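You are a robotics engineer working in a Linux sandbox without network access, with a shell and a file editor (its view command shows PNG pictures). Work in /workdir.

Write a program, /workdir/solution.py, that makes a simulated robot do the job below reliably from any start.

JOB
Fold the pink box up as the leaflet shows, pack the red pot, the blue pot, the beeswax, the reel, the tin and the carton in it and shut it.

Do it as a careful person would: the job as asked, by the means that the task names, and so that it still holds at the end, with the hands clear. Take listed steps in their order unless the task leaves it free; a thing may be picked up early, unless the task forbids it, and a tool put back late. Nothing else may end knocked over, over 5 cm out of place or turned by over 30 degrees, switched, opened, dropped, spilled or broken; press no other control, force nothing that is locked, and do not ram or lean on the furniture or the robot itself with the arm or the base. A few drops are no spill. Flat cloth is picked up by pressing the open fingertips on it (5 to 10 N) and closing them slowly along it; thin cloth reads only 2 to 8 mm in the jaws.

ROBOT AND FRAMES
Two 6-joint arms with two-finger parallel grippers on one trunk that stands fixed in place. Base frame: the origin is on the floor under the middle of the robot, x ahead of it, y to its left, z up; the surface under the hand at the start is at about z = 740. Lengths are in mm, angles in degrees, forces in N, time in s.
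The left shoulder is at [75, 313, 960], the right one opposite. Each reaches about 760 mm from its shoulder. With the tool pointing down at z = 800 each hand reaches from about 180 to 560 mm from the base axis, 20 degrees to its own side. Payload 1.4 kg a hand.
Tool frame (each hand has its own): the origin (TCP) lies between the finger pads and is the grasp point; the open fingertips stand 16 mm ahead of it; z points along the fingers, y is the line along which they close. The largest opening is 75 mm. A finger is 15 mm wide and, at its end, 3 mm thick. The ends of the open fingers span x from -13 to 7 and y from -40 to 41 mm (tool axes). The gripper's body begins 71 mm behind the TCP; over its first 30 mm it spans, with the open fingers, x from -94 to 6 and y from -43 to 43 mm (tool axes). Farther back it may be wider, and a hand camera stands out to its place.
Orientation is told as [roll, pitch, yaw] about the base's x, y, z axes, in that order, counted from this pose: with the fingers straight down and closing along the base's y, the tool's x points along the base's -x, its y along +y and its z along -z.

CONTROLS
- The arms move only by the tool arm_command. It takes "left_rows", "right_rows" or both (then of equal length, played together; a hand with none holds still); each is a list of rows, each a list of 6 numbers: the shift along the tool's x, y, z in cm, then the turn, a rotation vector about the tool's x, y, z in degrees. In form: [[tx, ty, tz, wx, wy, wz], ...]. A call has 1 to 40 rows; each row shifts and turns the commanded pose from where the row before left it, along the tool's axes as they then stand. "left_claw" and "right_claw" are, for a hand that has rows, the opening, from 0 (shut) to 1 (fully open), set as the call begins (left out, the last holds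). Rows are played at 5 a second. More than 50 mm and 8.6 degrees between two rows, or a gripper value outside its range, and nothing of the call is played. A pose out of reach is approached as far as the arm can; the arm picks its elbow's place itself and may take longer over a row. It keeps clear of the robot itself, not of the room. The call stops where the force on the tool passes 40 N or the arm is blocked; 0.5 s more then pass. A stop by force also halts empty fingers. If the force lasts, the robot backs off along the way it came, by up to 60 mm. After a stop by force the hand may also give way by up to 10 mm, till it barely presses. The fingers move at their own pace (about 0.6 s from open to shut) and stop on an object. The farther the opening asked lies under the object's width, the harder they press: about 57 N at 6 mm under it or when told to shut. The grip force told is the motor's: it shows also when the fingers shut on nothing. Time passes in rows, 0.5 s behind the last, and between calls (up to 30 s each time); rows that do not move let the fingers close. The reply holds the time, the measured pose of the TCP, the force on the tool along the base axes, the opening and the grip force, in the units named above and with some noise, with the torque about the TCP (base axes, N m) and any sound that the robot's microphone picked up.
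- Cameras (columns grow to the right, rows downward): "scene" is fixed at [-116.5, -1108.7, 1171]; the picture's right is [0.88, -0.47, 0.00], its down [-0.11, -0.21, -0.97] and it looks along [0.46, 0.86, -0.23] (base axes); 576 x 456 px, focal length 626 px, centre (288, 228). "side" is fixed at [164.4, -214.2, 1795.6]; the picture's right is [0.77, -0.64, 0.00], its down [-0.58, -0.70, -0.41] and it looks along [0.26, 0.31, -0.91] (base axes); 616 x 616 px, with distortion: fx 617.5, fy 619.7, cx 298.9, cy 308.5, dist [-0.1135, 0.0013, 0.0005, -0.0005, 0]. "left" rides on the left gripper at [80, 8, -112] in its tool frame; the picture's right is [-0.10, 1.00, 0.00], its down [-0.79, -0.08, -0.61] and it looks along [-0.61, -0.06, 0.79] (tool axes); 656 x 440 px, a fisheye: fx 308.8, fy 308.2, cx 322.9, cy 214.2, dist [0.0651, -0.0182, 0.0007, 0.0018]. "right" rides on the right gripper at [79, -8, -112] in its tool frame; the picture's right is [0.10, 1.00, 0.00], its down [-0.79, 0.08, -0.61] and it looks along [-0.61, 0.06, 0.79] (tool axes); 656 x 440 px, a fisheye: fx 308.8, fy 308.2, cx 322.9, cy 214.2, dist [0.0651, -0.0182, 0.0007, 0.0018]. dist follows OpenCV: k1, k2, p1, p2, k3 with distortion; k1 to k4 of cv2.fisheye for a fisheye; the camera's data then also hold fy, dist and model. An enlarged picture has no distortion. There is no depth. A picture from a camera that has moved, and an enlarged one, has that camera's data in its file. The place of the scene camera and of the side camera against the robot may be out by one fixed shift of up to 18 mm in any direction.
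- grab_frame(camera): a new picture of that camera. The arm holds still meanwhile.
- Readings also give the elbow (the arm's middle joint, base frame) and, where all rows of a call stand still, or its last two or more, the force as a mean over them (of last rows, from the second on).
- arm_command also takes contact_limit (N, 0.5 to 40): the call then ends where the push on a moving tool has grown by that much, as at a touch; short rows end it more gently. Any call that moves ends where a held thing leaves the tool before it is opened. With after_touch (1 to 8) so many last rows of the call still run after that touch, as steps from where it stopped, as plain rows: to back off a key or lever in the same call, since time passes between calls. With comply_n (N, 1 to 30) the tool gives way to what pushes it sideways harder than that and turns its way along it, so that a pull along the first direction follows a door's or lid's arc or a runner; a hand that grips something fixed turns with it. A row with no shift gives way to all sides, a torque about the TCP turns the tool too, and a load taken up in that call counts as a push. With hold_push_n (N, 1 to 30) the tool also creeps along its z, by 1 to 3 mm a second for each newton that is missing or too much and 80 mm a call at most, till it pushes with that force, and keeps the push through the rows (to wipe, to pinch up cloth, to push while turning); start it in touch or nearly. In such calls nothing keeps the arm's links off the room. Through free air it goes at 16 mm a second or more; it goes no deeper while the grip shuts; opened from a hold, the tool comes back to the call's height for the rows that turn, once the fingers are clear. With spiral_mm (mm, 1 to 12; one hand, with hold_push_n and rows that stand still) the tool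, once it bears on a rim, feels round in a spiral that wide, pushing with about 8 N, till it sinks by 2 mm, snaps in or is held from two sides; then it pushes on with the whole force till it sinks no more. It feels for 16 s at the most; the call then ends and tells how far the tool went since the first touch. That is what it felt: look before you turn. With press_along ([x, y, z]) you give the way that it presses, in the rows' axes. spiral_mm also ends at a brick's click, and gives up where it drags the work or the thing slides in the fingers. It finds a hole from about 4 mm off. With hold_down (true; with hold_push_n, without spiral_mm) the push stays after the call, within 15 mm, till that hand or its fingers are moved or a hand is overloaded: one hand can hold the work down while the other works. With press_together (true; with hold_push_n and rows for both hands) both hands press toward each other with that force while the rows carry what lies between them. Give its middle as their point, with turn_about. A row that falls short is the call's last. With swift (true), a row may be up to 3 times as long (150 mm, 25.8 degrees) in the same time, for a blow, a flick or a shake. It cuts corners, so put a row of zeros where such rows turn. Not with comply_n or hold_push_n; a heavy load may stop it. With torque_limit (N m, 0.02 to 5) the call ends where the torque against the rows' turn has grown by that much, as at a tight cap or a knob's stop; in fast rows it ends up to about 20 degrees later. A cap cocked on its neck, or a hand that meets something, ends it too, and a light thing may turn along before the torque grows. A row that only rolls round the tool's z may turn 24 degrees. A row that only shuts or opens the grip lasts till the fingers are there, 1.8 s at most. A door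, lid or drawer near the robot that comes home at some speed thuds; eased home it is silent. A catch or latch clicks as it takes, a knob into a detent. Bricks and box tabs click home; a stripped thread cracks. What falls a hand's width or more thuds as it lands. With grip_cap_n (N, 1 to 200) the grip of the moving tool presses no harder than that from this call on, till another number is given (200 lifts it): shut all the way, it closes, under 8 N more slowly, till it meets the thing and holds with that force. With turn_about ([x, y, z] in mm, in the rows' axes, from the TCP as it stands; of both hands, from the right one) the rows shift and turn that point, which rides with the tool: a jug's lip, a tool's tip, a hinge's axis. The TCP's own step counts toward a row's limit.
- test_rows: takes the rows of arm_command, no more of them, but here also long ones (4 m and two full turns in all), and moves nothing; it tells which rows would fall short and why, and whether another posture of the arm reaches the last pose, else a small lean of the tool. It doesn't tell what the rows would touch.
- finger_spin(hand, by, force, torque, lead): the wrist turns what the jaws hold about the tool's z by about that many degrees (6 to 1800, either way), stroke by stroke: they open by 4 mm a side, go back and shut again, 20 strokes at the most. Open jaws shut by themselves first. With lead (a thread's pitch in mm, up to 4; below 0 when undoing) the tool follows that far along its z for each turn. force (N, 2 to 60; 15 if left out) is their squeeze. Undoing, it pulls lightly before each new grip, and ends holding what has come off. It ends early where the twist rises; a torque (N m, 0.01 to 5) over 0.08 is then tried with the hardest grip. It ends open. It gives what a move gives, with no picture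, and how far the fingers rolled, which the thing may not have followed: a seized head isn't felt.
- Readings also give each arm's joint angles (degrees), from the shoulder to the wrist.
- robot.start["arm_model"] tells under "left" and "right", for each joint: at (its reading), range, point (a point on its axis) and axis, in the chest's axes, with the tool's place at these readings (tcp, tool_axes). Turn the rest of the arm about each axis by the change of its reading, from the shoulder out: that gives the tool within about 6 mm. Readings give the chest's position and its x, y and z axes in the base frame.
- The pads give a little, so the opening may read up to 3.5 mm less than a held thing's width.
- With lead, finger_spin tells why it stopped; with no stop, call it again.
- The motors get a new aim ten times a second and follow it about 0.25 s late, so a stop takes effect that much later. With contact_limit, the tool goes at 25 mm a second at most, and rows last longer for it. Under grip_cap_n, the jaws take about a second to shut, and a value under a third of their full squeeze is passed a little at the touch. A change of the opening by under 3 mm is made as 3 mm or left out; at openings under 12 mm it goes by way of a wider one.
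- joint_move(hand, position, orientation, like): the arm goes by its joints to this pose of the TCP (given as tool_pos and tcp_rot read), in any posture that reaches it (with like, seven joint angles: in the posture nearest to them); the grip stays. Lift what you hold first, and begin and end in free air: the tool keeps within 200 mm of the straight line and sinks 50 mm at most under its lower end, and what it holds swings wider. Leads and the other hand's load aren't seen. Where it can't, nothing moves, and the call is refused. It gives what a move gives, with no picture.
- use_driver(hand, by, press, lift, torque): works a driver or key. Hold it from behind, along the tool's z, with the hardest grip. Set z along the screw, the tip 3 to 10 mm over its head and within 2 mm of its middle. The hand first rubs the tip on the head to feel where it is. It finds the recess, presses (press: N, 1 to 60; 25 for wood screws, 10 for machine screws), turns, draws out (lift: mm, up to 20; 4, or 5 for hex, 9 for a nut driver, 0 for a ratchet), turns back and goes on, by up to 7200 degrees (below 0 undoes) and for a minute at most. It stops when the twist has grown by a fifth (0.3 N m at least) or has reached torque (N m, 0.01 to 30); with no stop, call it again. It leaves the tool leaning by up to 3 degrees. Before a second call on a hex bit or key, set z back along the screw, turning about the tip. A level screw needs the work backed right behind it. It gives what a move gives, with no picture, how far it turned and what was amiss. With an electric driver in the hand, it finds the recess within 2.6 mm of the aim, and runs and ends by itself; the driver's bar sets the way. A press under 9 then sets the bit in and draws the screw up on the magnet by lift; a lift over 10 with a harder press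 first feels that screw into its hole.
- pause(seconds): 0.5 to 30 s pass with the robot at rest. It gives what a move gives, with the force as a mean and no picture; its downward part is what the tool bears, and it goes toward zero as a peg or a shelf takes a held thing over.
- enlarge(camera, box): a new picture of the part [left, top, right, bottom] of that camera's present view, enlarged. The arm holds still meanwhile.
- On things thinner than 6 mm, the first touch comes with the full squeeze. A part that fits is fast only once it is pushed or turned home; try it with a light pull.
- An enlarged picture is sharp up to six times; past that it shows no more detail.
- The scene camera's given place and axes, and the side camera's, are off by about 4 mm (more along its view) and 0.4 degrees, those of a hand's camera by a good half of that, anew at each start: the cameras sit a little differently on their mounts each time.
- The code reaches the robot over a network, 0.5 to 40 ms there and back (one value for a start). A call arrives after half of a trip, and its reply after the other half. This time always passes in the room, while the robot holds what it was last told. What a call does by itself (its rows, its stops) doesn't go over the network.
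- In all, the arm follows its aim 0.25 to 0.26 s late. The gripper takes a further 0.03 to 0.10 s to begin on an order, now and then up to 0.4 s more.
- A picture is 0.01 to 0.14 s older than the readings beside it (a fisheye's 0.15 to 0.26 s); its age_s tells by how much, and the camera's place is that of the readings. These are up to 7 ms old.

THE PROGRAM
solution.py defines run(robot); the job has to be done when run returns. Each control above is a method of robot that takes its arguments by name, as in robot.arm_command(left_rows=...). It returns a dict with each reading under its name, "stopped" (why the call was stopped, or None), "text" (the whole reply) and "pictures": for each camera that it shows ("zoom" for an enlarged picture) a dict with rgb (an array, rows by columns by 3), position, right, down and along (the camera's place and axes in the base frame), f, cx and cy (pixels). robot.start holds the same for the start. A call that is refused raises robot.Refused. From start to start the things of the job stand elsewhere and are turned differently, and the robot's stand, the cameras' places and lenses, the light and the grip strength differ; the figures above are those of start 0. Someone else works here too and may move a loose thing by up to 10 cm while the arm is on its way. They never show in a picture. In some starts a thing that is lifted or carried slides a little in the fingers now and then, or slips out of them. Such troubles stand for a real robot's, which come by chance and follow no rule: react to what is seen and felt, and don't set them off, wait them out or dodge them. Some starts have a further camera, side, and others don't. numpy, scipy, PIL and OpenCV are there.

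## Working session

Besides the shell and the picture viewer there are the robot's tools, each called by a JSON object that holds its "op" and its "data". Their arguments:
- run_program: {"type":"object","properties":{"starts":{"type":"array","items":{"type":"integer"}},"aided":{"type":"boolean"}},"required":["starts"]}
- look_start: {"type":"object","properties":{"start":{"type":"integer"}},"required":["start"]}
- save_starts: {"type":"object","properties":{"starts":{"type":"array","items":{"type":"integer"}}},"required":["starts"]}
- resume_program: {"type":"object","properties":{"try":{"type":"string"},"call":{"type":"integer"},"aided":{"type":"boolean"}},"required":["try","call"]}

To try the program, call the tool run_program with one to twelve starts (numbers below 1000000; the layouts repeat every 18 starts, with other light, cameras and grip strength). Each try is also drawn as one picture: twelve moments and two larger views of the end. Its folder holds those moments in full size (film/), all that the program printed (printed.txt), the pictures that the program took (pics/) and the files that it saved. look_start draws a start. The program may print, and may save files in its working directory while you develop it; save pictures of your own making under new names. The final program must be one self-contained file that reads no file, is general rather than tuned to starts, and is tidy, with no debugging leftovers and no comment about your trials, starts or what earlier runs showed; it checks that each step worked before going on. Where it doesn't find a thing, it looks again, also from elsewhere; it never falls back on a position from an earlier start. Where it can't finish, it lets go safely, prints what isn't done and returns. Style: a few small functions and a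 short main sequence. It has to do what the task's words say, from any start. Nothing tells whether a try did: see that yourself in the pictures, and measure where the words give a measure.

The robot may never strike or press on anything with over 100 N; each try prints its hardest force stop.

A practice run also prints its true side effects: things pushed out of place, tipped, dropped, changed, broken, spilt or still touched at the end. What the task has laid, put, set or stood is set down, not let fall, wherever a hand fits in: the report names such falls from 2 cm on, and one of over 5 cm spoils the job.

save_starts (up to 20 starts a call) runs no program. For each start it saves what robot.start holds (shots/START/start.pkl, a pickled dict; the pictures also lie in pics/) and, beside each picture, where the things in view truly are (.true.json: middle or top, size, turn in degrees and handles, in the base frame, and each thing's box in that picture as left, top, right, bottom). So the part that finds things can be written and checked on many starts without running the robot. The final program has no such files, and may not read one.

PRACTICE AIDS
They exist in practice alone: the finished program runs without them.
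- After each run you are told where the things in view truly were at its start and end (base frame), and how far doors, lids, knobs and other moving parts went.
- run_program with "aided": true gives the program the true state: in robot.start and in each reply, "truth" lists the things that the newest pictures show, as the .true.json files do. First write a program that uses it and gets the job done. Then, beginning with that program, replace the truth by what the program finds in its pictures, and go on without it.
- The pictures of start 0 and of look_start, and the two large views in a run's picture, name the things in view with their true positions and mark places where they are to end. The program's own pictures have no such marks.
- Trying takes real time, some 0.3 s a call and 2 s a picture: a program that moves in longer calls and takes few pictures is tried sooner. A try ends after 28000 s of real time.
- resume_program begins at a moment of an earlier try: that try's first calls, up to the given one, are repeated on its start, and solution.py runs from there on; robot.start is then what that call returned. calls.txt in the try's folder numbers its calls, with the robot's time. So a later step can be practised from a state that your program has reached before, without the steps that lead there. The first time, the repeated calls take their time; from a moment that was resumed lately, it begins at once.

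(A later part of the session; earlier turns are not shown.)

```bash
cd /workdir; cat dev/a_base.py dev/b_arm.py
```

```text
import numpy as np
import cv2
from scipy.optimize import least_squares
from scipy.spatial.transform import Rotation as Rot

HANDS = ('left', 'right')
DOWN = np.diag([-1.0, 1.0, -1.0])
TABLE = 740.0
TIP = 16.0
U, V, UP = np.eye(3)


class Failed(Exception):
    pass


def rotv(v):
    return cv2.Rodrigues(np.radians(np.asarray(v, float)))[0]


def vec(R):
    return np.degrees(Rot.from_matrix(R).as_rotvec())


def unit(v):
    return np.asarray(v, float) / np.linalg.norm(v)


def pose(p, R=np.eye(3)):
    T = np.eye(4)
    T[:3, :3], T[:3, 3] = R, p
    return T


def inv(T):
    return pose(-T[:3, :3].T @ T[:3, 3], T[:3, :3].T)


def apply(T, X):
    return np.asarray(X, float) @ T[:3, :3].T + T[:3, 3]


def about(point, v):
    R = rotv(v)
    return pose(point - R @ point, R)


def flat_pose(x, y, yaw):
    return pose([x, y, TABLE], rotv([0, 0, yaw]))


def rpy(r, p, y):
    return Rot.from_euler('xyz', [r, p, y], degrees=True).as_matrix() @ DOWN


def blend(A, B, t):
    return pose(A[:3, 3] + t * (B[:3, 3] - A[:3, 3]), A[:3, :3] @ rotv(t * vec(A[:3, :3].T @ B[:3, :3])))


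def gap(A, B):
    return np.linalg.norm(A[:3, 3] - B[:3, 3]), np.linalg.norm(vec(A[:3, :3].T @ B[:3, :3]))


def read_pose(r, h):
    return pose(r[h + '_tool_pos'], rpy(*r[h + '_tcp_rot']))


def cam_pose(pic):
    return pose(pic['position'], Rot.from_matrix(np.array([pic['right'], pic['down'], pic['along']]).T).as_matrix())


def project(pic, c):
    """Pixels of points given in the camera's frame."""
    x, y, z = c[..., 0], c[..., 1], c[..., 2]
    k = pic.get('dist')
    if pic.get('model') == 'fisheye':
        r = np.hypot(x, y) + 1e-9
        t = np.arctan2(r, z)
        s = t * (1 + t**2 * (k[0] + t**2 * (k[1] + t**2 * (k[2] + t**2 * k[3])))) / r
    else:
        s = 1 / np.maximum(z, 1.0)
        if k is not None:
            r2 = np.minimum((x * x + y * y) * s * s, 1.5)
            s = s * (1 + r2 * (k[0] + r2 * k[1]))
    return np.stack([pic['f'] * x * s + pic['cx'], pic.get('fy', pic['f']) * y * s + pic['cy']], -1)


def tool_at(tip, line, up, camera):
    """The tool's pose from the place between its fingertips, its closing line, the way up its fingers and its camera's side."""
    z = -unit(up)
    y = unit(line - z * np.dot(line, z))
    y = y * np.sign(np.cross(y, z) @ camera)
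    return pose(np.asarray(tip) - TIP * z, np.array([np.cross(y, z), y, z]).T)


def sin(a):
    return np.sin(np.radians(a))


def cos(a):
    return np.cos(np.radians(a))


REAL = [0, 1, 3, 4, 5, 6]
LAG = np.array([0.15, 0.85, 0.55, 0.4, 0.42, 0.4])
STIFF = np.array([70, 70, 70, 11, 11, 10.0])
NO_PUSH = np.zeros(6)


class Arm:
    """One arm: its chain of joints, its calibration and the command it follows."""

    def __init__(self, start, name):
        m, chest = start['arm_model'][name], np.array(start['chest position'])
        self.name = name
        self.q0 = np.array(m['at'])[REAL]
        self.lo, self.hi = np.array(m['range'])[REAL].T
        self.points = np.array(m['point'])[REAL] + chest
        self.axes = np.array([unit(a) for a in np.array(m['axis'])[REAL]])
        self.T0 = pose(np.array(m['tcp']) + chest, Rot.from_matrix(np.array(m['tool_axes']).T).as_matrix())
        self.offset = np.zeros(6)
        self.mount = inv(read_pose(start, name)) @ cam_pose(start['pictures'][name])
        self.read(start)
        self.resync()
        self.adrift = True

    def chain(self, q):
        T, pts, axs = np.eye(4), np.empty((6, 3)), np.empty((6, 3))
        for i, d in enumerate(q - self.q0):
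            pts[i], axs[i] = apply(T, self.points[i]), T[:3, :3] @ self.axes[i]
            T = T @ about(self.points[i], self.axes[i] * d)
        return T @ self.T0, pts, axs

    def solve(self, T, q, margin=0.0):
        q = np.array(q, float)
        for _ in range(30):
            F, pts, axs = self.chain(q)
            e = np.r_[T[:3, 3] - F[:3, 3], 200 * cv2.Rodrigues(T[:3, :3] @ F[:3, :3].T)[0].ravel()]
            if np.linalg.norm(e) < 0.05:
                break
            J = np.vstack([np.cross(axs, F[:3, 3] - pts).T, 200 * axs.T])
            d = np.degrees(J.T @ np.linalg.solve(J @ J.T + 20 * np.eye(6), e))
            q = np.clip(q + d / max(1, np.abs(d).max() / 25), self.lo + margin, self.hi - margin)
        return q, np.linalg.norm(e)

    def sag(self, q):
        T, pts, axs = self.chain(q)
        lever = np.cross(apply(T, [-35, 0, -100]) - pts, [0, 0, -1])
        return (lever * axs).sum(1) * np.array([0, 0, 0, 0.005, 0.004, 0])

    def true(self, q):
        return self.chain(q + self.offset + self.sag(q))[0]

    def joints(self, T, seed, margin=3.0):
        q, err = self.solve(T, seed + self.offset, margin)
        return q - self.offset - self.sag(q), err

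    def posture(self, T, margin=3.0):
        """Joint angles for a pose, however far off it is, or None."""
        out = T[:2, 3] - self.points[0][:2]
        for roll in (0, 75, -75):
            q, err = self.joints(T, np.array([np.degrees(np.arctan2(out[1], out[0])), 45, 85, 50, 90, roll]), margin)
            if err < 1:
                return q

    def read(self, r):
        self.q = self.solve(read_pose(r, self.name), np.array(r[self.name + '_joint angles'])[REAL], -5)[0]
        self.force = np.array(r.get(self.name + '_mean force', r[self.name + '_wrist_force']))
        self.opening = r[self.name + '_opening']

    def resync(self):
        self.aim, self.lead, self.push = self.q.copy(), np.zeros(6), NO_PUSH

    def give(self, q):
        """Degrees that the joints give per newton at the fingertips."""
        T, pts, axs = self.chain(q)
        return np.degrees(np.hstack([np.cross(axs, apply(T, [0, 0, TIP]) - pts), axs]) / 1000 / STIFF[:, None])

    def command(self, aim, lead, push):
        return self.chain(aim + lead + self.give(aim) @ push)[0]

    def bearable(self, q, push):
        """The push, lessened so that the command stays near enough to the tool not to count as blocked."""
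        far = gap(self.command(q, 0, push), self.chain(q)[0])[0] if push.any() else 0
        return push * min(1, 86 / (far + 1e-6))

    @property
    def load(self):
        """The force that the fingertips exert, from how far the joints are held back."""
        G, w = self.give(self.q), 1 / (LAG + 0.2)
        return np.linalg.lstsq(G[:, :3] * w[:, None], (self.aim + G @ self.push - self.q) * w, rcond=None)[0]

    @property
    def now(self):
        return self.true(self.q)

    @property
    def goal(self):
        return self.true(self.aim)

    def rows(self, path):
        """Rows that lead through the joint path, ahead of it by the joints' friction."""
        rows, states, aim, lead = [], [], self.aim, self.lead
        last = self.command(aim, lead, self.push)
        for q, push in path:
            lead = np.clip(lead + 3 * (q - aim), -LAG, LAG)
            aim, T = q, self.command(q, lead, push)
            D, last = inv(last) @ T, T
            rows.append([float(x) for x in np.r_[D[:3, 3] / 10, vec(D[:3, :3])]])
            states.append((aim, lead, push))
        return rows, states


class Bot:
    def __init__(self, robot):
        self.robot, self.reply, self.held = robot, robot.start, None
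        self.arms = {h: Arm(robot.start, h) for h in HANDS}

    def take(self, reply):
        self.reply = reply
        for a in self.arms.values():
            a.read(reply)

    def plan(self, ways, step, turn):
        paths = {h: [(self.arms[h].aim, self.arms[h].push)] for h in ways}
        for i in range(max(map(len, ways.values()))):
            legs, n = {}, 1
            for h, way in ways.items():
                w, (q, push) = way[min(i, len(way) - 1)], paths[h][-1]
                B, end = w if isinstance(w, tuple) else (w, NO_PUSH)
                legs[h] = self.arms[h].true(q), B, push, np.r_[end, NO_PUSH][:6]
                d, a = gap(*legs[h][:2])
                n = max(n, int(np.ceil(max(d / step, a / turn, np.linalg.norm(end[:3] - push[:3]) / 1.5) - 0.05)))
            for h, (A, B, push, end) in legs.items():
                for t in np.arange(1, n + 1) / n:
                    q, err = self.arms[h].joints(blend(A, B, t), paths[h][-1][0])
                    paths[h].append((q, self.arms[h].bearable(q, push + t * (end - push))))
                if err > 3:
                    raise Failed(f'the {h} hand does not reach {B[:3, 3].round()} ({err:.0f}, {q.round()})')
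        return {h: p[1:] for h, p in paths.items()}

    def split(self, paths):
        """The joint paths, with more steps where one would be too long for a row."""
        starts = {h: [(self.arms[h].aim, self.arms[h].push)] + p for h, p in paths.items()}
        poses = [[self.arms[h].command(q, 0, push) for q, push in p] for h, p in starts.items()]
        parts = np.ceil(np.max([[max(d / 36, a / 6.2, 0.1) for d, a in map(gap, p, p[1:])] for p in poses], 0)).astype(int)
        return {h: [(a[0] + (b[0] - a[0]) * t, a[1] + (b[1] - a[1]) * t) for a, b, n in zip(p, p[1:], parts) for t in np.arange(1, n + 1) / n]
                for h, p in starts.items()}

    def play(self, paths, hold=0, **options):
        paths = self.split(paths)
        made = {h: self.arms[h].rows(p + p[-1:] * hold) for h, p in paths.items()}
        total = len(next(iter(made.values()))[0])
        for i in range(0, total, 40):
            r = self.robot.arm_command(**{h + '_rows': m[0][i:i + 40] for h, m in made.items()}, **options)
            self.take(r)
            short = [k for k in r if 'out of reach' in k]
            for h, m in made.items():
                arm = self.arms[h]
                arm.aim, arm.lead, arm.push = m[1][min(i + 40, total) - 1]
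            for h, arm in self.arms.items():
                if r['stopped'] or any(k.startswith(h) for k in short):
                    arm.resync()
                    arm.adrift = True
            if r['stopped'] or short:
                print('   stop:', r['stopped'], [(k, r[k]) for k in short])
                return False
        return True

    def go(self, step=36, turn=6, **kw):
        ways = {h: kw.pop(h) for h in HANDS if h in kw}
        ways = {h: w if isinstance(w, list) else [w] for h, w in ways.items()}
        return self.play(self.plan(ways, step, turn), **kw)

    def swing(self, **kw):
        """Through free air, by the joints."""
        ends = {}
        for h in HANDS:
            if h in kw:
                T = kw.pop(h)
                ends[h] = self.arms[h].posture(T)
                if ends[h] is None:
                    raise Failed(f'the {h} hand does not reach {T[:3, 3].round()}')
        n = 1
        while True:
            paths = {h: list(np.linspace(self.arms[h].aim, q, n + 1)) for h, q in ends.items()}
            poses = [[self.arms[h].chain(q)[0] for q in p] for h, p in paths.items()]
            worst = max(max(d / 36, a / 6) for p in poses for d, a in map(gap, p, p[1:]))
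            if worst <= 1:
                return self.play({h: [(q, NO_PUSH) for q in p[1:]] for h, p in paths.items()}, **kw)
            n = max(n + 1, int(n * worst))

    def anchor(self, h):
        """In free air, make the robot's own command the one that is known here."""
        arm = self.arms[h]
        if arm.adrift:
            T = arm.chain(arm.aim)[0]
            turn = Rot.from_matrix(T[:3, :3] @ DOWN).as_euler('xyz', degrees=True)
            self.take(self.robot.joint_move(hand=h, position=T[:3, 3].tolist(), orientation=turn.tolist()))
            arm.lead, arm.push, arm.adrift = np.zeros(6), NO_PUSH, False

    def picture(self, h):
        return self.robot.grab_frame(camera=h)['pictures'][h]
```

```bash
cd /workdir; cat dev/c_box.py dev/d_dev.py
```

```text
CARD = 3.0


def mirrored(half):
    return half + [(-u, v) for u, v in half[::-1]]


def blank():
    """The blank's panels: parent, a point on the crease, its axis, the outline and the outline's creased sides."""
    panels = {
        'base': (None, (0, 0), (1, 0), mirrored([(76.5, 81.5), (76.5, -81.5)]), {0, 1, 2, 3}),
        'front': ('base', (0, -81.5), (-1, 0), mirrored([(78, -81.5), (78, -129.5)]), {1, 3}),
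        'top': ('front', (0, -129.5), (-1, 0), mirrored([(73.4, -129.5), (73.4, -135.5)]), {1, 3}),
        'inner': ('top', (0, -135.5), (-1, 0), mirrored([(73.2, -135.5), (71, -182.7), (57.5, -182.7), (57.5, -185.7), (26, -185.7), (26, -182.7)]), {11}),
        'back': ('base', (0, 81.5), (1, 0), mirrored([(76.5, 129.5), (76.5, 81.5)]), {1, 3}),
        'lid': ('back', (0, 129.5), (1, 0), mirrored([(72.2, 283), (72.2, 129.5)]), {0, 1, 2, 3}),
        'flap': ('lid', (0, 283), (1, 0), mirrored([(55.7, 322.6), (67.5, 283)]), {1}),
    }
    for s, n in ((1, '+'), (-1, '-')):
        for name, parent, point, axis, outline, creased in (
                ('side', 'base', (76.5, 0), (0, -s), [(76.5, 78.7), (124.3, 78.7), (124.3, -78.5), (76.5, -78.5)], {0, 2, 3}),
                ('fear', 'side' + n, (0, -78.5), (-1, 0), [(79.7, -78.5), (122.7, -78.5), (122.7, -118.7), (112.8, -138), (79.7, -138)], {0}),
                ('bear', 'side' + n, (0, 78.7), (1, 0), [(79.7, 78.7), (122.7, 78.7), (122.7, 113.6), (112.6, 134), (79.7, 134)], {0}),
                ('wing', 'lid', (72.2, 0), (0, -s), [(72.2, 276), (112.2, 261), (112.2, 180.4), (106.4, 168), (98, 155), (89.6, 144), (83, 139), (72.2, 136.7)], {7})):
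            panels[name + n] = (parent, (s * point[0], point[1]), axis, [(s * u, v) for u, v in outline], creased)
    return panels


PANELS = blank()
NAMES = list(PANELS)
SLOTS = [[(s * 23.8, -72.9), (s * 60.3, -72.9), (s * 60.3, -77.5), (s * 23.8, -77.5)] for s in (1, -1)]


def panel_poses(angles):
    out = {'base': np.eye(4)}
    for n, (parent, point, axis, _, _) in PANELS.items():
        if parent:
            out[n] = out[parent] @ about(np.array([*point, CARD / 2]), np.array([*axis, 0]) * angles.get(n, 0.0))
    return out


def cut_edges(spacing=4.0):
    """Points on the cut edges of the flat blank, with outward normals and their panel's number."""
    out = []
    shapes = [(i, p[3], p[4], 1) for i, p in enumerate(PANELS.values())] + [(0, s, (), -1) for s in SLOTS]
    for i, outline, creased, sign in shapes:
        P = np.array(outline, float)
        sign *= np.sign(cv2.contourArea(P.astype(np.float32), True))
        for j, (a, b) in enumerate(zip(P, np.roll(P, -1, 0))):
            length = np.linalg.norm(b - a)
            if j not in creased and length > 4:
                t, k = (b - a) / length, max(1, int((length - 2) / spacing))
                out += [[*(a + t * (1 + (m + 0.5) / k * (length - 2))), sign * t[1], -sign * t[0], i] for m in range(k)]
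    out = np.array(out)
    zero = np.zeros((len(out), 1))
    return np.hstack([out[:, :2], zero]), np.hstack([out[:, 2:4], zero]), out[:, 4].astype(int)


EDGE_P, EDGE_N, EDGE_PANEL = cut_edges()


def inside(outline, P):
    A = np.array(outline, float)
    B = np.roll(A, -1, 0)
    x, y = P[:, :1], P[:, 1:2]
    cross = ((A[:, 1] > y) != (B[:, 1] > y)) & (x < A[:, 0] + (y - A[:, 1]) * (B[:, 0] - A[:, 0]) / (B[:, 1] - A[:, 1] + 1e-9))
    return cross.sum(1) % 2 == 1


class View:
    """A picture made ready for finding the border of pink card."""

    def __init__(self, pic):
        self.pic = pic
        f = pic['rgb'].astype(np.float32)
        self.pink = np.dstack([f[..., 0] + f[..., 2] - 2 * f[..., 1], f.mean(2)])
        dark = (cv2.GaussianBlur(f, (0, 0), 1.5).max(2) < 75).astype(np.uint8)
        self.dark = cv2.dilate(cv2.morphologyEx(dark, cv2.MORPH_OPEN, np.ones((9, 9), np.uint8)), np.ones((9, 9), np.uint8))

    def border(self, q, n, reach):
        s = np.arange(-reach - 3, reach + 3.01, 0.5)
        g = (q[:, None] + n[:, None] * s[None, :, None] - 0.5).astype(np.float32)
        m, light = cv2.remap(self.pink, g[..., 0], g[..., 1], cv2.INTER_LINEAR).transpose(2, 0, 1)
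        d = np.zeros_like(m)
        d[:, 2:-2] = m[:, :-4] + m[:, 1:-3] - m[:, 3:-1] - m[:, 4:]
        score = d * (np.roll(m / (light + 8), 5, 1) > 0.2) * np.exp(-0.5 * (s / reach) ** 2)
        i, k = np.arange(len(q)), score[:, 6:-6].argmax(1) + 6
        w = np.maximum(np.stack([d[i, k + j] for j in range(-3, 4)], 1) - 0.3 * d[i, k][:, None], 0)
        found = q + n * (s[k] + 0.5 * (w @ np.arange(-3, 4)) / (w.sum(1) + 1e-6))[:, None]
        ok = (score[i, k] > 0.45 * np.maximum(m[i, k - 5], 15)) & self.free(found)
        return found, ok

    def free(self, q):
        H, W = self.dark.shape
        ok = (q[:, 0] > 4) & (q[:, 0] < W - 4) & (q[:, 1] > 4) & (q[:, 1] < H - 4)
        ok[ok] = self.dark[q[ok, 1].astype(int), q[ok, 0].astype(int)] == 0
        return ok

    def match(self, C, angles, reach):
        """Edge points of the model (C: the camera in the box's frame) paired with pixels."""
        poses = panel_poses(angles)
        T = np.array([poses[n] for n in NAMES])
        eye = np.array([apply(inv(t), C[:3, 3]) for t in T])
        P = EDGE_P + np.outer(eye[EDGE_PANEL, 2] > CARD / 2, [0, 0, CARD])
        X, N = place(T, P, EDGE_PANEL), np.einsum('nij,nj->ni', T[EDGE_PANEL, :3, :3], EDGE_N)
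        sight = eye[EDGE_PANEL] - P
        seen = np.abs(sight[:, 2]) > 0.1 * np.linalg.norm(sight, axis=1)
        for i, n in enumerate(NAMES):
            L = apply(inv(T[i]), X)
            t = (CARD / 2 - L[:, 2]) / (eye[i, 2] - L[:, 2])
            seen &= ~((t > 0) & (t < 1) & (EDGE_PANEL != i) & inside(PANELS[n][3], L + t[:, None] * (eye[i] - L)))
        K = inv(C)
        q = project(self.pic, apply(K, X))
        seen &= self.free(q) & (apply(K, X)[:, 2] > 10)
        k = np.flatnonzero(seen)
        if not len(k):
            return P[k], k, q[k], q[k], k
        t = project(self.pic, apply(K, X[k] + np.cross(N[k], T[EDGE_PANEL[k], :3, 2]))) - q[k]
        n = t[:, ::-1] * [-1, 1] / np.linalg.norm(t, axis=1)[:, None]
        n *= np.sign(((project(self.pic, apply(K, X[k] + N[k])) - q[k]) * n).sum(1))[:, None]
        found, ok = self.border(q[k], n, reach)
        return P[k][ok], EDGE_PANEL[k][ok], found[ok], n[ok], EDGE_PANEL[k]

    def misfit(self, C, T, matched):
        P, panel, found, n, _ = matched
        return ((project(self.pic, apply(inv(C), place(T, P, panel))) - found) * n).sum(1)


def place(T, P, panel):
    return np.einsum('nij,nj->ni', T[panel, :3, :3], P) + T[panel, :3, 3]


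def stack(angles):
    poses = panel_poses(angles)
    return np.array([poses[n] for n in NAMES])


def nudge(x):
    return pose(x[:3], rotv(x[3:6]))


def fit_flat(view, C):
    """The camera's pose against the flat blank, from a rough one."""
    T = stack({})
    for reach in (40, 30, 20, 12, 8, 5, 3, 3):
        m = view.match(C, {}, reach)
        s = least_squares(lambda x: np.r_[view.misfit(C @ nudge(x), T, m), x / [6, 6, 6, 4, 4, 4] * reach / 8],
                          np.zeros(6), loss='cauchy', f_scale=max(0.5, reach / 6), max_nfev=12)
        C = C @ nudge(s.x)
    return C, m, s.fun[:-6]


import pickle, sys
np.set_printoptions(suppress=True, precision=1, linewidth=170)
LOG = open('log.txt', 'w', buffering=1)
SHORT = {'left side': 'side-', 'right side': 'side+', 'left front ear': 'fear-', 'right front ear': 'fear+', 'left back ear': 'bear-', 'right back ear': 'bear+',
         'left lid wing': 'wing-', 'right lid wing': 'wing+', 'front wall': 'front', 'wall top': 'top', 'inner wall': 'inner', 'back wall': 'back', 'lid': 'lid', 'lid flap': 'flap'}


def print(*a):
    LOG.write(' '.join(str(x) for x in a) + '\n')


def truth(r):
    t = {x['name']: x for x in r.get('truth', [])}
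    b = t.get('pink box')
    return (b and (*b['centre'], b['yaw'], b['tilt'])), {SHORT[k[9:]]: v['now'] for k, v in t.items() if k[9:] in SHORT}


def true_box(r):
    b = truth(r)[0]
    return flat_pose(b[0], b[1], b[3])


def tip_pose(p, yaw, lean=(0, 0), at=(0, 0, TIP)):
    """lean: where the fingers point, as degrees toward +x and +y."""
    R = rotv([lean[1], -lean[0], 0]) @ rpy(0, 0, yaw)
    return pose(np.asarray(p, float) - R @ at, R)


def rnd(x):
    return '(' + ','.join(f'{v:.0f}' for v in x) + ')'


def report(bot, tag, B, hands=HANDS):
    s = f'{tag}'
    for h in hands:
        a = bot.arms[h]
        n, g = apply(inv(B) @ a.now, [0, 0, TIP]), apply(inv(B) @ a.goal, [0, 0, TIP])
        s += f' {h[0]} {rnd(n)} d{rnd(n - g)} e{rnd(B[:3, :3].T @ vec(a.now[:3, :3] @ a.goal[:3, :3].T) * 10)} F{rnd(-B[:3, :3].T @ a.force)} o{a.opening:.0f}'
    b, ang = truth(bot.reply)
    old = getattr(bot, 'angles', {})
    print(s, '|', b and [round(b[i]) for i in (0, 1, 2, 3)], ' '.join(f'{k}={v:.1f}' for k, v in sorted(ang.items()) if abs(v - old.get(k, 0)) > 1.5 or k in getattr(bot, 'watch', ())), *heard(bot))


def heard(bot):
    return [l for l in bot.reply['text'].splitlines() if 'sound' in l or 'hear' in l or 'click' in l]


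def full(bot):
    a = truth(snap(bot, bot.box, 'scene', 45, (-65, -60, 35)))[1]
    a.update(truth(snap(bot, bot.box, 'side', 45, (65, -60, 35)))[1])
    print('      ', ' '.join(f'{k}={v:.1f}' for k, v in sorted(a.items()) if abs(v) > .5))


def snap(bot, B, cam='side', w=170, at=(0, 0, 20)):
    p = bot.robot.start['pictures'].get(cam) or bot.cams[cam]
    c = apply(inv(cam_pose(p)) @ B, at)
    q, r = project(p, c), w / c[2] * p['f']
    H, W = p['rgb'].shape[:2]
    return bot.robot.enlarge(camera=cam, box=[int(max(0, q[0] - r)), int(max(0, q[1] - r)), int(min(W, q[0] + r)), int(min(H, q[1] + r))])


def quick_cal(bot):
    B = true_box(bot.robot.start)
    c = B[:2, 3]
    bot.swing(left=pose([260, 400, 960], DOWN), right=pose([260, -400, 960], DOWN), left_claw=0, right_claw=0)
    shots = {h: [] for h in HANDS}
    bot.anchor('left'); bot.anchor('right')
    for yaw, lean, p in ((30, (0, 0), (300, 130, 880)), (100, (0, -20), (290, 110, 810)), (0, (20, 0), (420, 130, 800)), (70, (15, -15), (430, 110, 860)), (50, (25, 15), (350, 170, 810))):
        bot.swing(**{h: tip_pose([p[0], s * p[1] + c[1] * .5, p[2]], -s * yaw, (lean[0], s * lean[1])) for h, s in zip(HANDS, (1, -1))}, hold=1)
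        for h in HANDS:
            arm = bot.arms[h]
            v = View(bot.picture(h))
            C, m, r = fit_flat(v, inv(B) @ arm.now @ arm.mount)
            shots[h].append((arm.q, C))
    for h in HANDS:
        arm, mount = bot.arms[h], bot.arms[h].mount

        def f(x):
            arm.offset, arm.mount = x[:6], mount @ nudge(x[6:])
            D = [inv(arm.true(q) @ arm.mount) @ B @ C for q, C in shots[h]]
            return np.r_[np.ravel([np.r_[d[:3, 3], 4 * vec(d[:3, :3])] for d in D]), x[:6] / 2, x[6:9] / 2, x[9:] / .25]
        s = least_squares(f, np.zeros(12))
        print(h, s.x, np.sqrt((f(s.x)[:-12] ** 2).mean()).round(2))
    return B


class Counted:
    def __init__(self, robot, n=0, start=None):
        self.r, self.n, self.start = robot, n, start or robot.start

    def __getattr__(self, k):
        def call(**kw):
            self.n += 1
            return getattr(self.r, k)(**kw)
        return call


def checkpoint(bot, name):
    bot.take(bot.robot.pause(seconds=0.5))
    keep = {k: v for k, v in bot.__dict__.items() if k not in ('robot', 'arms') and not hasattr(v, '__dict__')}
    pickle.dump((bot.robot.n, bot.robot.start, {h: a.__dict__ for h, a in bot.arms.items()}, keep), open(f'ck_{name}.pkl', 'wb'))
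    print('CHECKPOINT', name, bot.robot.n)


def resume(robot, run, name):
    import glob
    n, start, arms, keep = pickle.load(open(glob.glob(f'/workdir/runs/{run}*/ck_{name}.pkl')[0], 'rb'))
    bot = Bot(Counted(robot, n, start))
    bot.__dict__.update(keep)
    for h in HANDS:
        bot.arms[h].__dict__.update(arms[h])
    bot.take(robot.start)
    return bot
```

```bash
cd /workdir; cat dev/f_sk.py; cat dev/e7.py
```

```text
HOME = (380.0, -40.0)


def turned(a, b, angle):
    return a * cos(angle) + b * sin(angle)


def named(kind, s):
    return kind + '+-'[int(s < 0)]


def look(bot):
    if not hasattr(bot, 'angles'):
        bot.angles = dict.fromkeys(NAMES, 0.0)
    for cam, at in (('side', (0, 0, 20)), ('side', (0, 110, 20)), ('side', (0, -110, 20)), ('side', (0, 230, 20)), ('side', (90, 0, 20)), ('side', (-90, 0, 20))):
        r = snap(bot, bot.box, cam, 25, at)
        b, a = truth(r)
        bot.angles.update(a)
        if b:
            bot.box, where = true_box(r), b
    b = where
    print('   look', f"t={bot.reply['time_s']:.0f}", b, ' '.join(f'{k}={v:.0f}' for k, v in bot.angles.items() if abs(v) > .5))


def finger(bot, tip, line, up, camera, half=0.0, force=(0, 0, 0)):
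    """A waypoint in the box's frame: the fingertip `half` along the closing line lies at tip and exerts force."""
    R = bot.box[:3, :3]
    F = R @ np.asarray(force, float)
    return bot.box @ tool_at(tip - line * half, line, up, camera), np.r_[F, np.cross(R @ line * half, F)]


def move(bot, h, way, opening=None, **options):
    if opening is not None:
        options[h + '_claw'] = float(np.clip(opening / 75, 0, 1))
    ok = bot.go(**{h: way}, **options)
    if not ok and bot.held and bot.held[0] != h:
        bot.go(**{bot.held[0]: (bot.arms[bot.held[0]].now, bot.held[1][1])})
    return ok


def track(bot, h, way, tag='', most=5):
    """Follow waypoints against a resistance that is only roughly known, making up for the arm's lag as it shows."""
    arm, more = bot.arms[h], np.zeros(6)
    for T, push in way:
        move(bot, h, (T, push + more), step=8)
        report(bot, f'  {tag} {rnd(bot.box[:3, :3].T @ (push + more)[:3])}', bot.box, [h])
        more[:3] += 0.7 * (arm.load - (push + more)[:3])
        more *= min(1, most / (np.linalg.norm(more) + 1e-6))


def reach(bot, h, way, opening=None, **options):
    if opening is not None:
        options[h + '_claw'] = float(np.clip(opening / 75, 0, 1))
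    ok = bot.swing(**{h: way[0]}, **options)
    bot.anchor(h)
    return ok


def own(bot, h):
    """The box's axis that points to this hand's side."""
    return V if h == bot.back else -V


def near(bot):
    return -U * np.sign(bot.box[0, 0])


def hold(bot, h, v, lean=30, press=20, u=0):
    up = turned(UP, own(bot, h), lean)
    at = lambda z, f=0: finger(bot, np.array([u, v, z]), V, up, near(bot), 0, -f * UP)
    reach(bot, h, at(100), 0)
    move(bot, h, [at(15), at(3), at(3, press)], step=20, hold=1)
    report(bot, 'hold', bot.box, [h])
    bot.held = h, at(3, press)


def let_go(bot, h, height=100):
    arm, bot.held = bot.arms[h], None
    T = pose([0, 0, 3]) @ arm.now
    move(bot, h, [T, pose([0, 0, height]) @ T], step=25)


def park(bot, h):
    s = 1 if h == 'left' else -1
    reach(bot, h, (pose([300, 340 * s, 900], DOWN),))


def drag(bot, press=9):
    look(bot)
    goal = flat_pose(HOME[0], HOME[1] * (1 if bot.back == 'left' else -1), 0 if bot.back == 'left' else 180)
    start = bot.box
    spots = {bot.front: -40 * near(bot) + [0, -108, 3], bot.back: -40 * near(bot) + [0, 240, 3]}
    ups = {h: unit(np.r_[-0.25 * unit((apply(start, p) - bot.arms[h].points[0])[:2]), 1]) for h, p in spots.items()}
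    def at(h, B, z=0, f=0, pull=np.zeros(3)):
        return tool_at(apply(B, spots[h] + z * UP), V, ups[h], -U), -f * UP + pull
    bot.swing(**{h: at(h, start, 60)[0] for h in HANDS}, left_claw=0, right_claw=0)
    ways = {}
    for h in HANDS:
        pull = 0.37 * press * unit(apply(goal, spots[h]) - apply(start, spots[h]))
        ways[h] = [at(h, start, 10), at(h, start), at(h, start, 0, press), at(h, start, 0, press, pull)]
        ways[h] += [at(h, blend(start, goal, t), 0, press, pull) for t in (0.25, 0.5, 0.75, 1)] + [at(h, goal, 0, press)]
    bot.go(**ways, step=12)
    report(bot, 'dragged', goal)
    bot.go(**{h: [pose([0, 0, 3]) @ bot.arms[h].now, pose([0, 0, 80]) @ bot.arms[h].now] for h in HANDS})
    report(bot, 'off', goal)


class Crease:
    """A crease of a panel that lies on the table, in the box's frame."""

    def __init__(self, names, h, point, out, width, camera, roll=40, tilt=0):
        self.names, self.h, self.out, self.width, self.camera, self.roll, self.tilt = names, h, out, width, camera, roll, tilt
        self.point = np.array([*point, 0.0])

    def angle(self, bot):
        return sum(bot.angles[n] for n in self.names)


def pry(bot, c, press=20):
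    """One finger stands inside the crease, the other presses the panel's edge and lifts it."""
    arm, angle = bot.arms[c.h], c.angle(bot)
    inside = 7 + angle / 4
    span = inside + c.width * cos(angle)

    def at(w, roll, f=press, lift=0, share=0):
        line, tilt = turned(c.out, UP, roll), c.tilt * max(0, roll - 20) / 28
        foot = c.point - inside * c.out + (CARD + lift + 4 * sin(tilt)) * UP
        return finger(bot, foot + share * w * line, line, turned(turned(UP, -c.out, roll), c.camera, tilt), c.camera, (share - 0.5) * w, -f * UP)

    wide = min(75, span + 10)
    reach(bot, c.h, at(wide, 8, 0, 70), wide, grip_cap_n=200)
    move(bot, c.h, [at(wide, 0, 0, 45), at(wide, -3.5, 0, 8), at(wide, -3.5, 4, 0, 0.3), at(wide, -3.5, press, 0, 0.3)], step=20)
    move(bot, c.h, at(span - 2, -3.5, press, 0, 0.3), 0, hold=4, grip_cap_n=14)
    report(bot, 'pry', bot.box, [c.h])
    for roll in np.arange(1, 4) * c.roll / 3:
        move(bot, c.h, at(arm.opening - 1, roll), turn=2.5)
        report(bot, f'rolled {roll:.0f}', bot.box, [c.h])
        if arm.opening < c.width / 2:
            break
    move(bot, c.h, at(arm.opening, roll / 3, 10), turn=5)
    move(bot, c.h, at(0.5 * (arm.opening + wide), roll / 3, 8), wide, grip_cap_n=200)
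    move(bot, c.h, [at(wide, roll / 6, 3), at(wide, 0, 0, 10), at(wide, 2, 0, 45), at(wide, 8, 0, 70)])


def sweep(bot, c, peak, press):
    """Bring a panel that stands off the table up and over with one finger, and press its crease."""
    angle, r = c.angle(bot), c.width - 9

    def at(x, z, f=(0, 0)):
        return finger(bot, c.point + x * c.out + z * UP, c.out, turned(UP, c.camera, 10), c.camera, 37.5, f[0] * c.out + f[1] * UP)

    def on(t, f):
        if t < 90:
            return at(c.width * cos(t) + 1.5 * sin(t), max(3, c.width * sin(t) - 9), (-f, 0))
        return at(r * cos(t) + 1.5 * sin(t), 1.5 + r * sin(t) - 1.5 * cos(t), (-f * sin(t), f * cos(t)))

    x = c.width * cos(angle) + 13
    reach(bot, c.h, at(x, 75), 75, grip_cap_n=200)
    move(bot, c.h, [at(x, max(3, c.width * sin(angle) - 12)), on(angle, 0)], step=15)
    report(bot, 'at', bot.box, [c.h])
    track(bot, c.h, [on(t, min(1.5 + t / 38, (t - angle) / 8)) for t in (35, 55, 75, 95, 112, 126, 138) if t > angle + 5], 'sweep')
    move(bot, c.h, (on(peak, 0)[0], at(0, 0, (-0.15 * press, -press))[1]), hold=1)
    report(bot, f'f={press}', bot.box, [c.h])
    move(bot, c.h, [on(peak - 10, 3), on(125, 1), on(105, 0), at(6, c.width), at(12, 80)], step=15)


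def crease(bot, c, goal, peak, press):
    for _ in range(6):
        look(bot)
        angle = c.angle(bot)
        if angle > goal:
            return
        if angle < 12:
            pry(bot, c)
        else:
            sweep(bot, c, peak, press)
            peak, press = peak + 4, press + 4


def creases(bot):
    f, b = bot.front, bot.back
    sides = [Crease([named('side', s)], f, (76.5 * s, -45), s * U, 48, -V, 42, 22 * (s < 0)) for s in (1, -1)]
    wings = [Crease([named('wing', s)], b, (72.2 * s, 222), s * U, 40, V, 44, 12 * (s < 0)) for s in (1, -1)]
    flap = Crease(['flap'], b, (0, 283), V, 39.6, near(bot), 38)
    inner = Crease(['top', 'inner'], f, (0, -129.5), -V, 53.2, near(bot), 28)
    return sides, wings, flap, inner


def fold_sides(bot):
    hold(bot, bot.back, 62, u=-15)
    for c in creases(bot)[0]:
        crease(bot, c, 88, 152, 19)
    let_go(bot, bot.back)


def on_panel(bot, name, spot, up, camera, lift=0, **angles):
    """The tool's pose with the fingers on both faces of a panel, given on the flat blank."""
    T = panel_poses({**bot.angles, **angles})[name]
    R = T[:3, :3]
    return bot.box @ tool_at(apply(T, [*spot, CARD / 2]) + lift * R @ up, R[:, 2], R @ up, R @ camera)


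def reaches(bot, h, T, margin=6):
    return bot.arms[h].posture(T, margin) is not None


def turn_in(bot, h, name, spot, up, camera, peak):
    """Take a panel by its faces and turn it about its crease, which lies along the fingers."""
    at = lambda angle, lift=0: on_panel(bot, name, spot, up, camera, lift, **{name: angle})
    angle, rest = bot.angles[name], 0.6 * (peak - 20)
    first = next((t for t in angle + np.arange(0, 70, 5) if reaches(bot, h, at(t)) and reaches(bot, h, at(t, 45))), angle)
    askew = lambda lift: pose(at(angle, lift)[:3, 3], at(first)[:3, :3])
    reach(bot, h, (askew(45),), 30 + (first - angle) / 4, grip_cap_n=200)
    move(bot, h, [askew(0), at(first)], step=15)
    move(bot, h, at(first), 0, hold=3)
    report(bot, f'pinched {first:.0f}', bot.box, [h])
    for a, b in ((first, peak), (peak, rest)):
        move(bot, h, [at(t) for t in np.linspace(a, b, int(abs(b - a) / 6) + 2)[1:]], hold=1)
        report(bot, f'turned {b:.0f}', bot.box, [h])
    move(bot, h, at(rest), 24, hold=1)
    move(bot, h, at(rest, 45), step=15)
    bot.angles[name] = rest


def set_ear(bot, h, kind, s):
    """Lead an ear on with one finger, then squeeze it against its side wall so that it stays square."""
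    d, wide = own(bot, h), 56
    def at(angle, z=31, f=0):
        along, out = turned(d, -s * U, angle), turned(s * U, d, angle)
        tip = 76.5 * s * U + 78.6 * d + 41 * along + np.interp(angle, (90, 135), (7, 3)) * out + z * UP
        return finger(bot, tip, s * U, turned(UP, d, 25), d, -wide / 2, -f * out)
    angle = bot.angles[named(kind, s)]
    reach(bot, h, at(angle - 22, 85), wide, grip_cap_n=200)
    move(bot, h, [at(angle - 22), at(angle)] + [at(t, f=1.2) for t in range(90, 136, 15)], step=12, hold=1)
    report(bot, 'led', bot.box, [h])
    move(bot, h, at(135), 0, hold=5, grip_cap_n=32)
    report(bot, 'squeezed', bot.box, [h])
    move(bot, h, at(135), wide, hold=2, grip_cap_n=200)
    move(bot, h, [at(t) for t in (120, 105, 90, 75)] + [at(75, 85)], step=15)


def fold_ears(bot):
    for kind, h, other, d in (('fear', bot.front, bot.back, -1), ('bear', bot.back, bot.front, 1)):
        park(bot, h)
        hold(bot, other, -d * 112)
        for s in (1, -1):
            look(bot)
            far = s * U @ near(bot) < 0
            turn_in(bot, h, named(kind, s), (s * 107, d * 120), s * U, d * V * (1 if far else -1), 145)
            set_ear(bot, h, kind, s)
        park(bot, h)
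        let_go(bot, other)
    look(bot)


def raise_front(bot, h, camera):
    """Slide the lower finger under the front and stand the front wall up."""
    def at(x, z, f=(0, 0), lean=50):
        return finger(bot, np.array([0, -81.5 - x, z]), turned(V, UP, lean), turned(UP, -V, lean), camera, -37.5, [0, f[0], f[1]])
    reach(bot, h, at(116, 60, lean=45), 75, grip_cap_n=200)
    move(bot, h, [at(114, 6), at(112, 1, (0, -5)), at(101, 1, (2, -5)), at(90, 1, (2, -4))], step=10, hold=1)
    report(bot, 'edge', bot.box, [h])
    for w in (at(84, 25, (1, 1)), at(60, 35, (1, 1)), at(32, 37, (1.5, 1.5), 45), at(10, 40, (3, 1), 45)):
        move(bot, h, w, step=8)
        report(bot, 'front', bot.box, [h])
    move(bot, h, [at(35, 45, lean=45), at(125, 60, lean=45)], step=12)
    report(bot, 'front rest', bot.box, [h])


def roll_front(bot, h, camera):
    """With one finger behind the front wall, press the inner wall down and squeeze its tabs into the slots."""
    def at(a, b, f=(0, 0)):
        A, B = (np.array([0, -81.5 + p[0], p[1]]) for p in (a, b))
        line = unit(A - B)
        return finger(bot, (A + B) / 2, line, np.cross(U, line), camera, 0, [0, *f]), np.linalg.norm(A - B)
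    def on(front, total, r=35):
        T = panel_poses({'front': front, 'top': total / 2, 'inner': total / 2})['inner']
        return apply(T, [0, -135.5 - r, 0])[1:] + [81.5, 0]
    front, total = bot.angles['front'], bot.angles['top'] + bot.angles['inner']
    pair = lambda a, f=(0, 0): at(a, a - [39, 39], f)
    first = on(front, total)
    reach(bot, h, pair(first + [-45, 20])[0], 55, grip_cap_n=200)
    move(bot, h, [pair(first - [30, 0])[0], pair(first)[0]], step=15)
    report(bot, 'touch', bot.box, [h])
    for a, f in ((on(65, total + 8), (0.5, 0)), (on(83, total + 18), (1.5, -0.5)), (on(83, 45), (1, -2)), (on(80, 70), (0, -4))):
        move(bot, h, pair(a, f)[0], step=8)
        report(bot, 'up', bot.box, [h])
    for a, t, f in ((82, 90, (-1, -5)), (82, 105, (-1.5, -5)), (84, 120, (-1.5, -5)), (86, 135, (-1.5, -5)), (88, 150, (-1.5, -5))):
        way, w = at(on(a, t, 37), (-1.5 - 20 * cos(a), 20), f)
        move(bot, h, way, w, turn=4, hold=1)
        report(bot, f'roll {t} w={w:.0f}', bot.box, [h])
    move(bot, h, at((20, 12), (-1.5, 12), (0, -2))[0], 21, hold=1)
    report(bot, 'low', bot.box, [h])
    move(bot, h, at((7.5, 12), (-1.5, 12), (0, -2))[0], 0, hold=4)
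    report(bot, 'squeeze', bot.box, [h])
    move(bot, h, at((22, 14), (-8, 14))[0], 30, hold=2)
    report(bot, 'open', bot.box, [h])
    move(bot, h, at((22, 75), (-8, 75))[0], step=15)


def seat_front(bot, h):
    """Press on the top of the rolled wall till its tabs click home."""
    def on(z, f=0):
        return finger(bot, np.array([0, -77, z]), U, UP, -V, 0, [0, 0, -f])
    reach(bot, h, on(75), 60)
    move(bot, h, [on(54), on(52, 29)], hold=2, step=10)
    report(bot, 'seated', bot.box, [h])
    move(bot, h, [on(54), on(90)])


def fold_front(bot):
    park(bot, bot.front)
    hold(bot, bot.back, 20, 20)
    pry(bot, creases(bot)[3], 16)
    look(bot)
    raise_front(bot, bot.front, near(bot))
    look(bot)
    checkpoint(bot, 'raised')
    if bot.angles['front'] < 35:
        return
    roll_front(bot, bot.front, near(bot))
    seat_front(bot, bot.front)
    park(bot, bot.front)
    let_go(bot, bot.back)
    park(bot, bot.back)
    look(bot)
def run(robot):
    bot = resume(robot, '044', 'sides')
    fold_ears(bot)
    checkpoint(bot, 'ears')
    fold_front(bot)
    checkpoint(bot, 'tray')
```

```bash
cd /workdir; cat dev/g_lid.py; cat dev/dry.py; cat /tmp/t3.py; cat dev/off.py; cat mont.py; ./mk.sh f_sk.py e7.py
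```

```text
def grip_front(bot, h):
    at = lambda z, f=0: finger(bot, np.array([0, -78.5, z]), V, UP, near(bot), 0, -f * UP)
    reach(bot, h, at(100), 36, grip_cap_n=200)
    move(bot, h, [at(60), at(12)], step=15)
    move(bot, h, at(12), 0, hold=3)
    move(bot, h, at(12, 6))
    bot.held = h, at(12, 6)
    report(bot, 'gripped', bot.box, [h])


def free_front(bot, h):
    at = lambda z: finger(bot, np.array([0, -78.5, z]), V, UP, near(bot))
    bot.held = None
    move(bot, h, at(12), 30, hold=2)
    move(bot, h, [at(62), finger(bot, np.array([0, -140, 70]), V, turned(UP, -V, 20), near(bot))], step=20)


def raise_back(bot, h):
    """Take a wing of the lid and stand the back wall up with it."""
    s = np.sign(near(bot)[0])
    name = named('wing', s)
    def at(t, lift=0):
        return on_panel(bot, name, (s * 88, 205), turned(s * U, V, 42 + max(0, t - 55)), V - s * U, lift, back=0.7 * t, lid=0.3 * t)
    reach(bot, h, (at(0, 70),), 30, grip_cap_n=200)
    move(bot, h, at(0), step=15)
    move(bot, h, at(0), 0, hold=3)
    report(bot, 'pinched', bot.box, [h])
    for a, b in ((0, 40), (40, 80), (80, 102), (102, 52)):
        move(bot, h, [at(t) for t in np.linspace(a, b, 6)[1:]], hold=1)
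        report(bot, f'raised {b}', bot.box, [h])
    move(bot, h, at(52), 30, hold=1)
    move(bot, h, at(52, 70), step=15)


def behind(bot, back, lid, s, off=0, f=0):
    """The shut fingers on the lid's outer face, s from its crease."""
    T = panel_poses({'back': back, 'lid': lid})['lid']
    lean = np.clip(140 - back - lid, 8, 63)
    return finger(bot, apply(T, [0, 129.5 + s, -off]), V, turned(UP, V, lean), near(bot), 0, f * T[:3, 2])


def push_lid(bot, h, other):
    back, lid = bot.angles['back'], bot.angles['lid']
    first = behind(bot, back, lid, 25, 12)[0]
    away = pose(-150 * first[:3, 2]) @ first
    reach(bot, h, (pose([0, 0, 60]) @ away,), 0)
    move(bot, h, [away, first])
    for b, l, s, f in ((70, lid, 20, 1.5), (92, lid, 18, 3), (92, 30, 25, 2)):
        move(bot, h, behind(bot, b, l, s, 0, f), step=10, hold=1)
        report(bot, f'push {b} {l}', bot.box, [h])
    checkpoint(bot, 'upright')
    free_front(bot, other)
    stop = lambda x, z: finger(bot, np.array([0, -83 - x, z]), V, turned(UP, -V, 35), near(bot))
    move(bot, other, [stop(40, 25), stop(1, 25)], 0, step=15)
    for b, l, s, f in ((92, 45, 45, 2), (92, 60, 60, 2), (92, 72, 70, 2), (92, 82, 80, 2), (90, 90, 85, 2), (90, 90, 90, 10)):
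        move(bot, h, behind(bot, b, l, s, 0, f), step=10, hold=1)
        report(bot, f'push {b} {l}', bot.box, [h])
    for off in (4, 10, 25, 60):
        move(bot, h, behind(bot, 90, 90, 90, off), step=10, hold=1)
        report(bot, 'off', bot.box, [h])
"""Dry run helpers: exec after solution.py's source; kinematics only."""
import pickle, builtins, os, re
os.chdir('/tmp')
exec(open('/workdir/solution.py').read())
_o=open('/workdir/dev/off.py').read(); exec(_o[_o.index('def start'):])
print=builtins.print
def report(*a): pass
def look(bot): pass
class Dry(Bot):
    def __init__(s,n=7,box=(380,-40,0),**angles):
        class R: start=globals()['start'](n)
        Bot.__init__(s,R)
        s.box,s.angles=flat_pose(*box),dict(dict.fromkeys(NAMES,0.0),**angles)
        s.front,s.back='right','left'
        s.reset()
    def reset(s): s.worst=dict(margin=99,plate=999,hands=999,off=0,rows=0)
    def play(s,paths,hold=0,**o):
        paths=s.split(paths)
        for h,p in paths.items():
            a=s.arms[h]
            if h+'_claw' in o: a.opening=max(o[h+'_claw']*75, 45 if o.get('grip_cap_n',200)<15 else 0)
            rows=a.rows(p)[0]
            big=max(max(np.linalg.norm(r[:3])/5,np.linalg.norm(r[3:])/8.6) for r in rows)
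            if big>1: print('ROW TOO LONG',big)
        for i in range(len(p)):
            for h,p in paths.items():
                a=s.arms[h]; a.aim,a.push=p[i]; a.q=a.aim.copy()
                q=a.q+a.offset; qc=q+a.give(q)@a.push
                w=s.worst
                w['margin']=min(w['margin'],np.minimum(qc-a.lo,a.hi-qc).min())
                w['plate']=min(w['plate'],plate_gap(body(a,q,a.opening)),plate_gap(body(a,qc,a.opening)))
                w['off']=max(w['off'],gap(a.chain(qc)[0],a.chain(q)[0])[0])
            L,R=[body(a,a.q,a.opening) for a in s.arms.values()]
            w['hands']=min(w['hands'],(np.linalg.norm(L[:,None,:3]-R[None,:,:3],axis=2)-L[:,None,3]-R[None,:,3]).min())
            w['rows']+=1
        return True
    def anchor(s,h): pass
    def test(s,tag,f,*a,**k):
        s.reset()
        try: f(s,*a,**k)
        except Failed as e: print('  FAILED',e)
        print(tag,{k:round(v) for k,v in s.worst.items()})
exec(open('/workdir/dev/dry.py').read())
for box in ((384,-60,3),(390,-25,-6),(370,-40,8)):
  b=Dry(7,box,**{'side+':88,'side-':92,'bear-':-40,'fear-':-40,'bear+':-14,'fear+':-19})
  b.test('ears',fold_ears)
import pickle, json, sys
exec(open('/workdir/dev/a_base.py').read()); exec(open('/workdir/dev/b_arm.py').read()); exec(open('/workdir/dev/c_box.py').read())
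np.set_printoptions(suppress=True, precision=1, linewidth=170)
def start(n): return pickle.load(open(f'/workdir/shots/{n}/start.pkl','rb'))
def things(n):
    out={}
    import glob
    for f in glob.glob(f'/workdir/shots/{n}/pics/*.true.json'):
        d=json.load(open(f))
        for t in (d if isinstance(d,list) else d.get('things',d)): out.setdefault(t['name'],t)
    return out

def hand_points(w=0):
    P=[]
    for s in (1,-1):
        for x,t,z in ((5.5,1.7,16),(-5.5,1.7,16),(6,5,0),(-15,5,0),(6,6.5,-10),(-26,6.5,-10),(6,15,-34),(-48,15,-34),(6,24,-52),(-94,10,-55)):
            P.append((x,s*(w/2+t),z))
        P+=[(x,s*43,z) for x in (8,-94,-45) for z in (-71,-88)]
    P+=[(-44+29*np.cos(a),29*np.sin(a),z) for a in np.arange(8)*np.pi/4 for z in (-110,-150,-195)]
    P+=[(88+a,b,-118+c) for a in (-20,20) for b in (-25,25) for c in (-20,20)]
    return np.array(P,float)
def body(arm,q,w=0):
    """points with radii"""
    T,p,x=arm.chain(q)
    H=apply(T,hand_points(w))
    j5=p[4]+x[4]*((apply(T,[-44,0,-170])-p[4])@x[4])*0
    S=[(p[2]+t*(p[3]-p[2]),32) for t in np.linspace(0,1,7)]+[(p[4],35),(p[3],38)]
    return np.vstack([np.c_[H,np.zeros(len(H))],[[*a,r] for a,r in S]])
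def plate_gap(S):
    d=np.c_[S[:,0]-170, np.abs(S[:,1])-425, np.maximum(S[:,2]-885,0*S[:,2]-1e3)]
    out=np.linalg.norm(np.maximum(d,0),axis=1)+np.minimum(d.max(1),0)
    return (out-S[:,3]).min()
def ik(arm,T,seed=None):
    best=None
    for s in ([seed] if seed is not None else [])+[np.array([a,50,80,40,90,r],float) for a in (np.degrees(np.arctan2(T[1,3]-arm.points[0][1],T[0,3]-60)),) for r in (0,70,-70)]:
        q,e=arm.solve(T,s)
        if best is None or e<best[1]: best=(q,e)
        if e<.5: break
    q,e=best
    return q,(np.minimum(q-arm.lo,arm.hi-q).min() if e<.5 else -e)
def frame(y,z,tip):
    y,z=unit(y),unit(z)
    return pose(np.asarray(tip)-TIP*z,np.array([np.cross(y,z),y,z]).T)
import sys,glob
from PIL import Image
d=sorted(glob.glob(f'runs/{sys.argv[1]}*'))[int(sys.argv[5]) if len(sys.argv)>5 else 0]
pat=sys.argv[2] if len(sys.argv)>2 else 'zoom'
fs=sorted(glob.glob(f'{d}/pics/*{pat}.png'))
if len(sys.argv)>3 and sys.argv[3]!='all': fs=eval(f'fs[{sys.argv[3]}]') if ':' in sys.argv[3] else [fs[int(i)] for i in sys.argv[3].split(',')]
w=int(sys.argv[4]) if len(sys.argv)>4 else 400
ims=[Image.open(f) for f in fs]; ims=[i.resize((w,int(i.height*w/i.width))) for i in ims]
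c=min(len(ims),1650//w); h=max(i.height for i in ims)
W=Image.new('RGB',(w*c,h*((len(ims)+c-1)//c)))
for k,i in enumerate(ims): W.paste(i,(w*(k%c),h*(k//c)))
W.save('pics/m1.png'); print([f.split('/')[-1][:-4] for f in fs])
```

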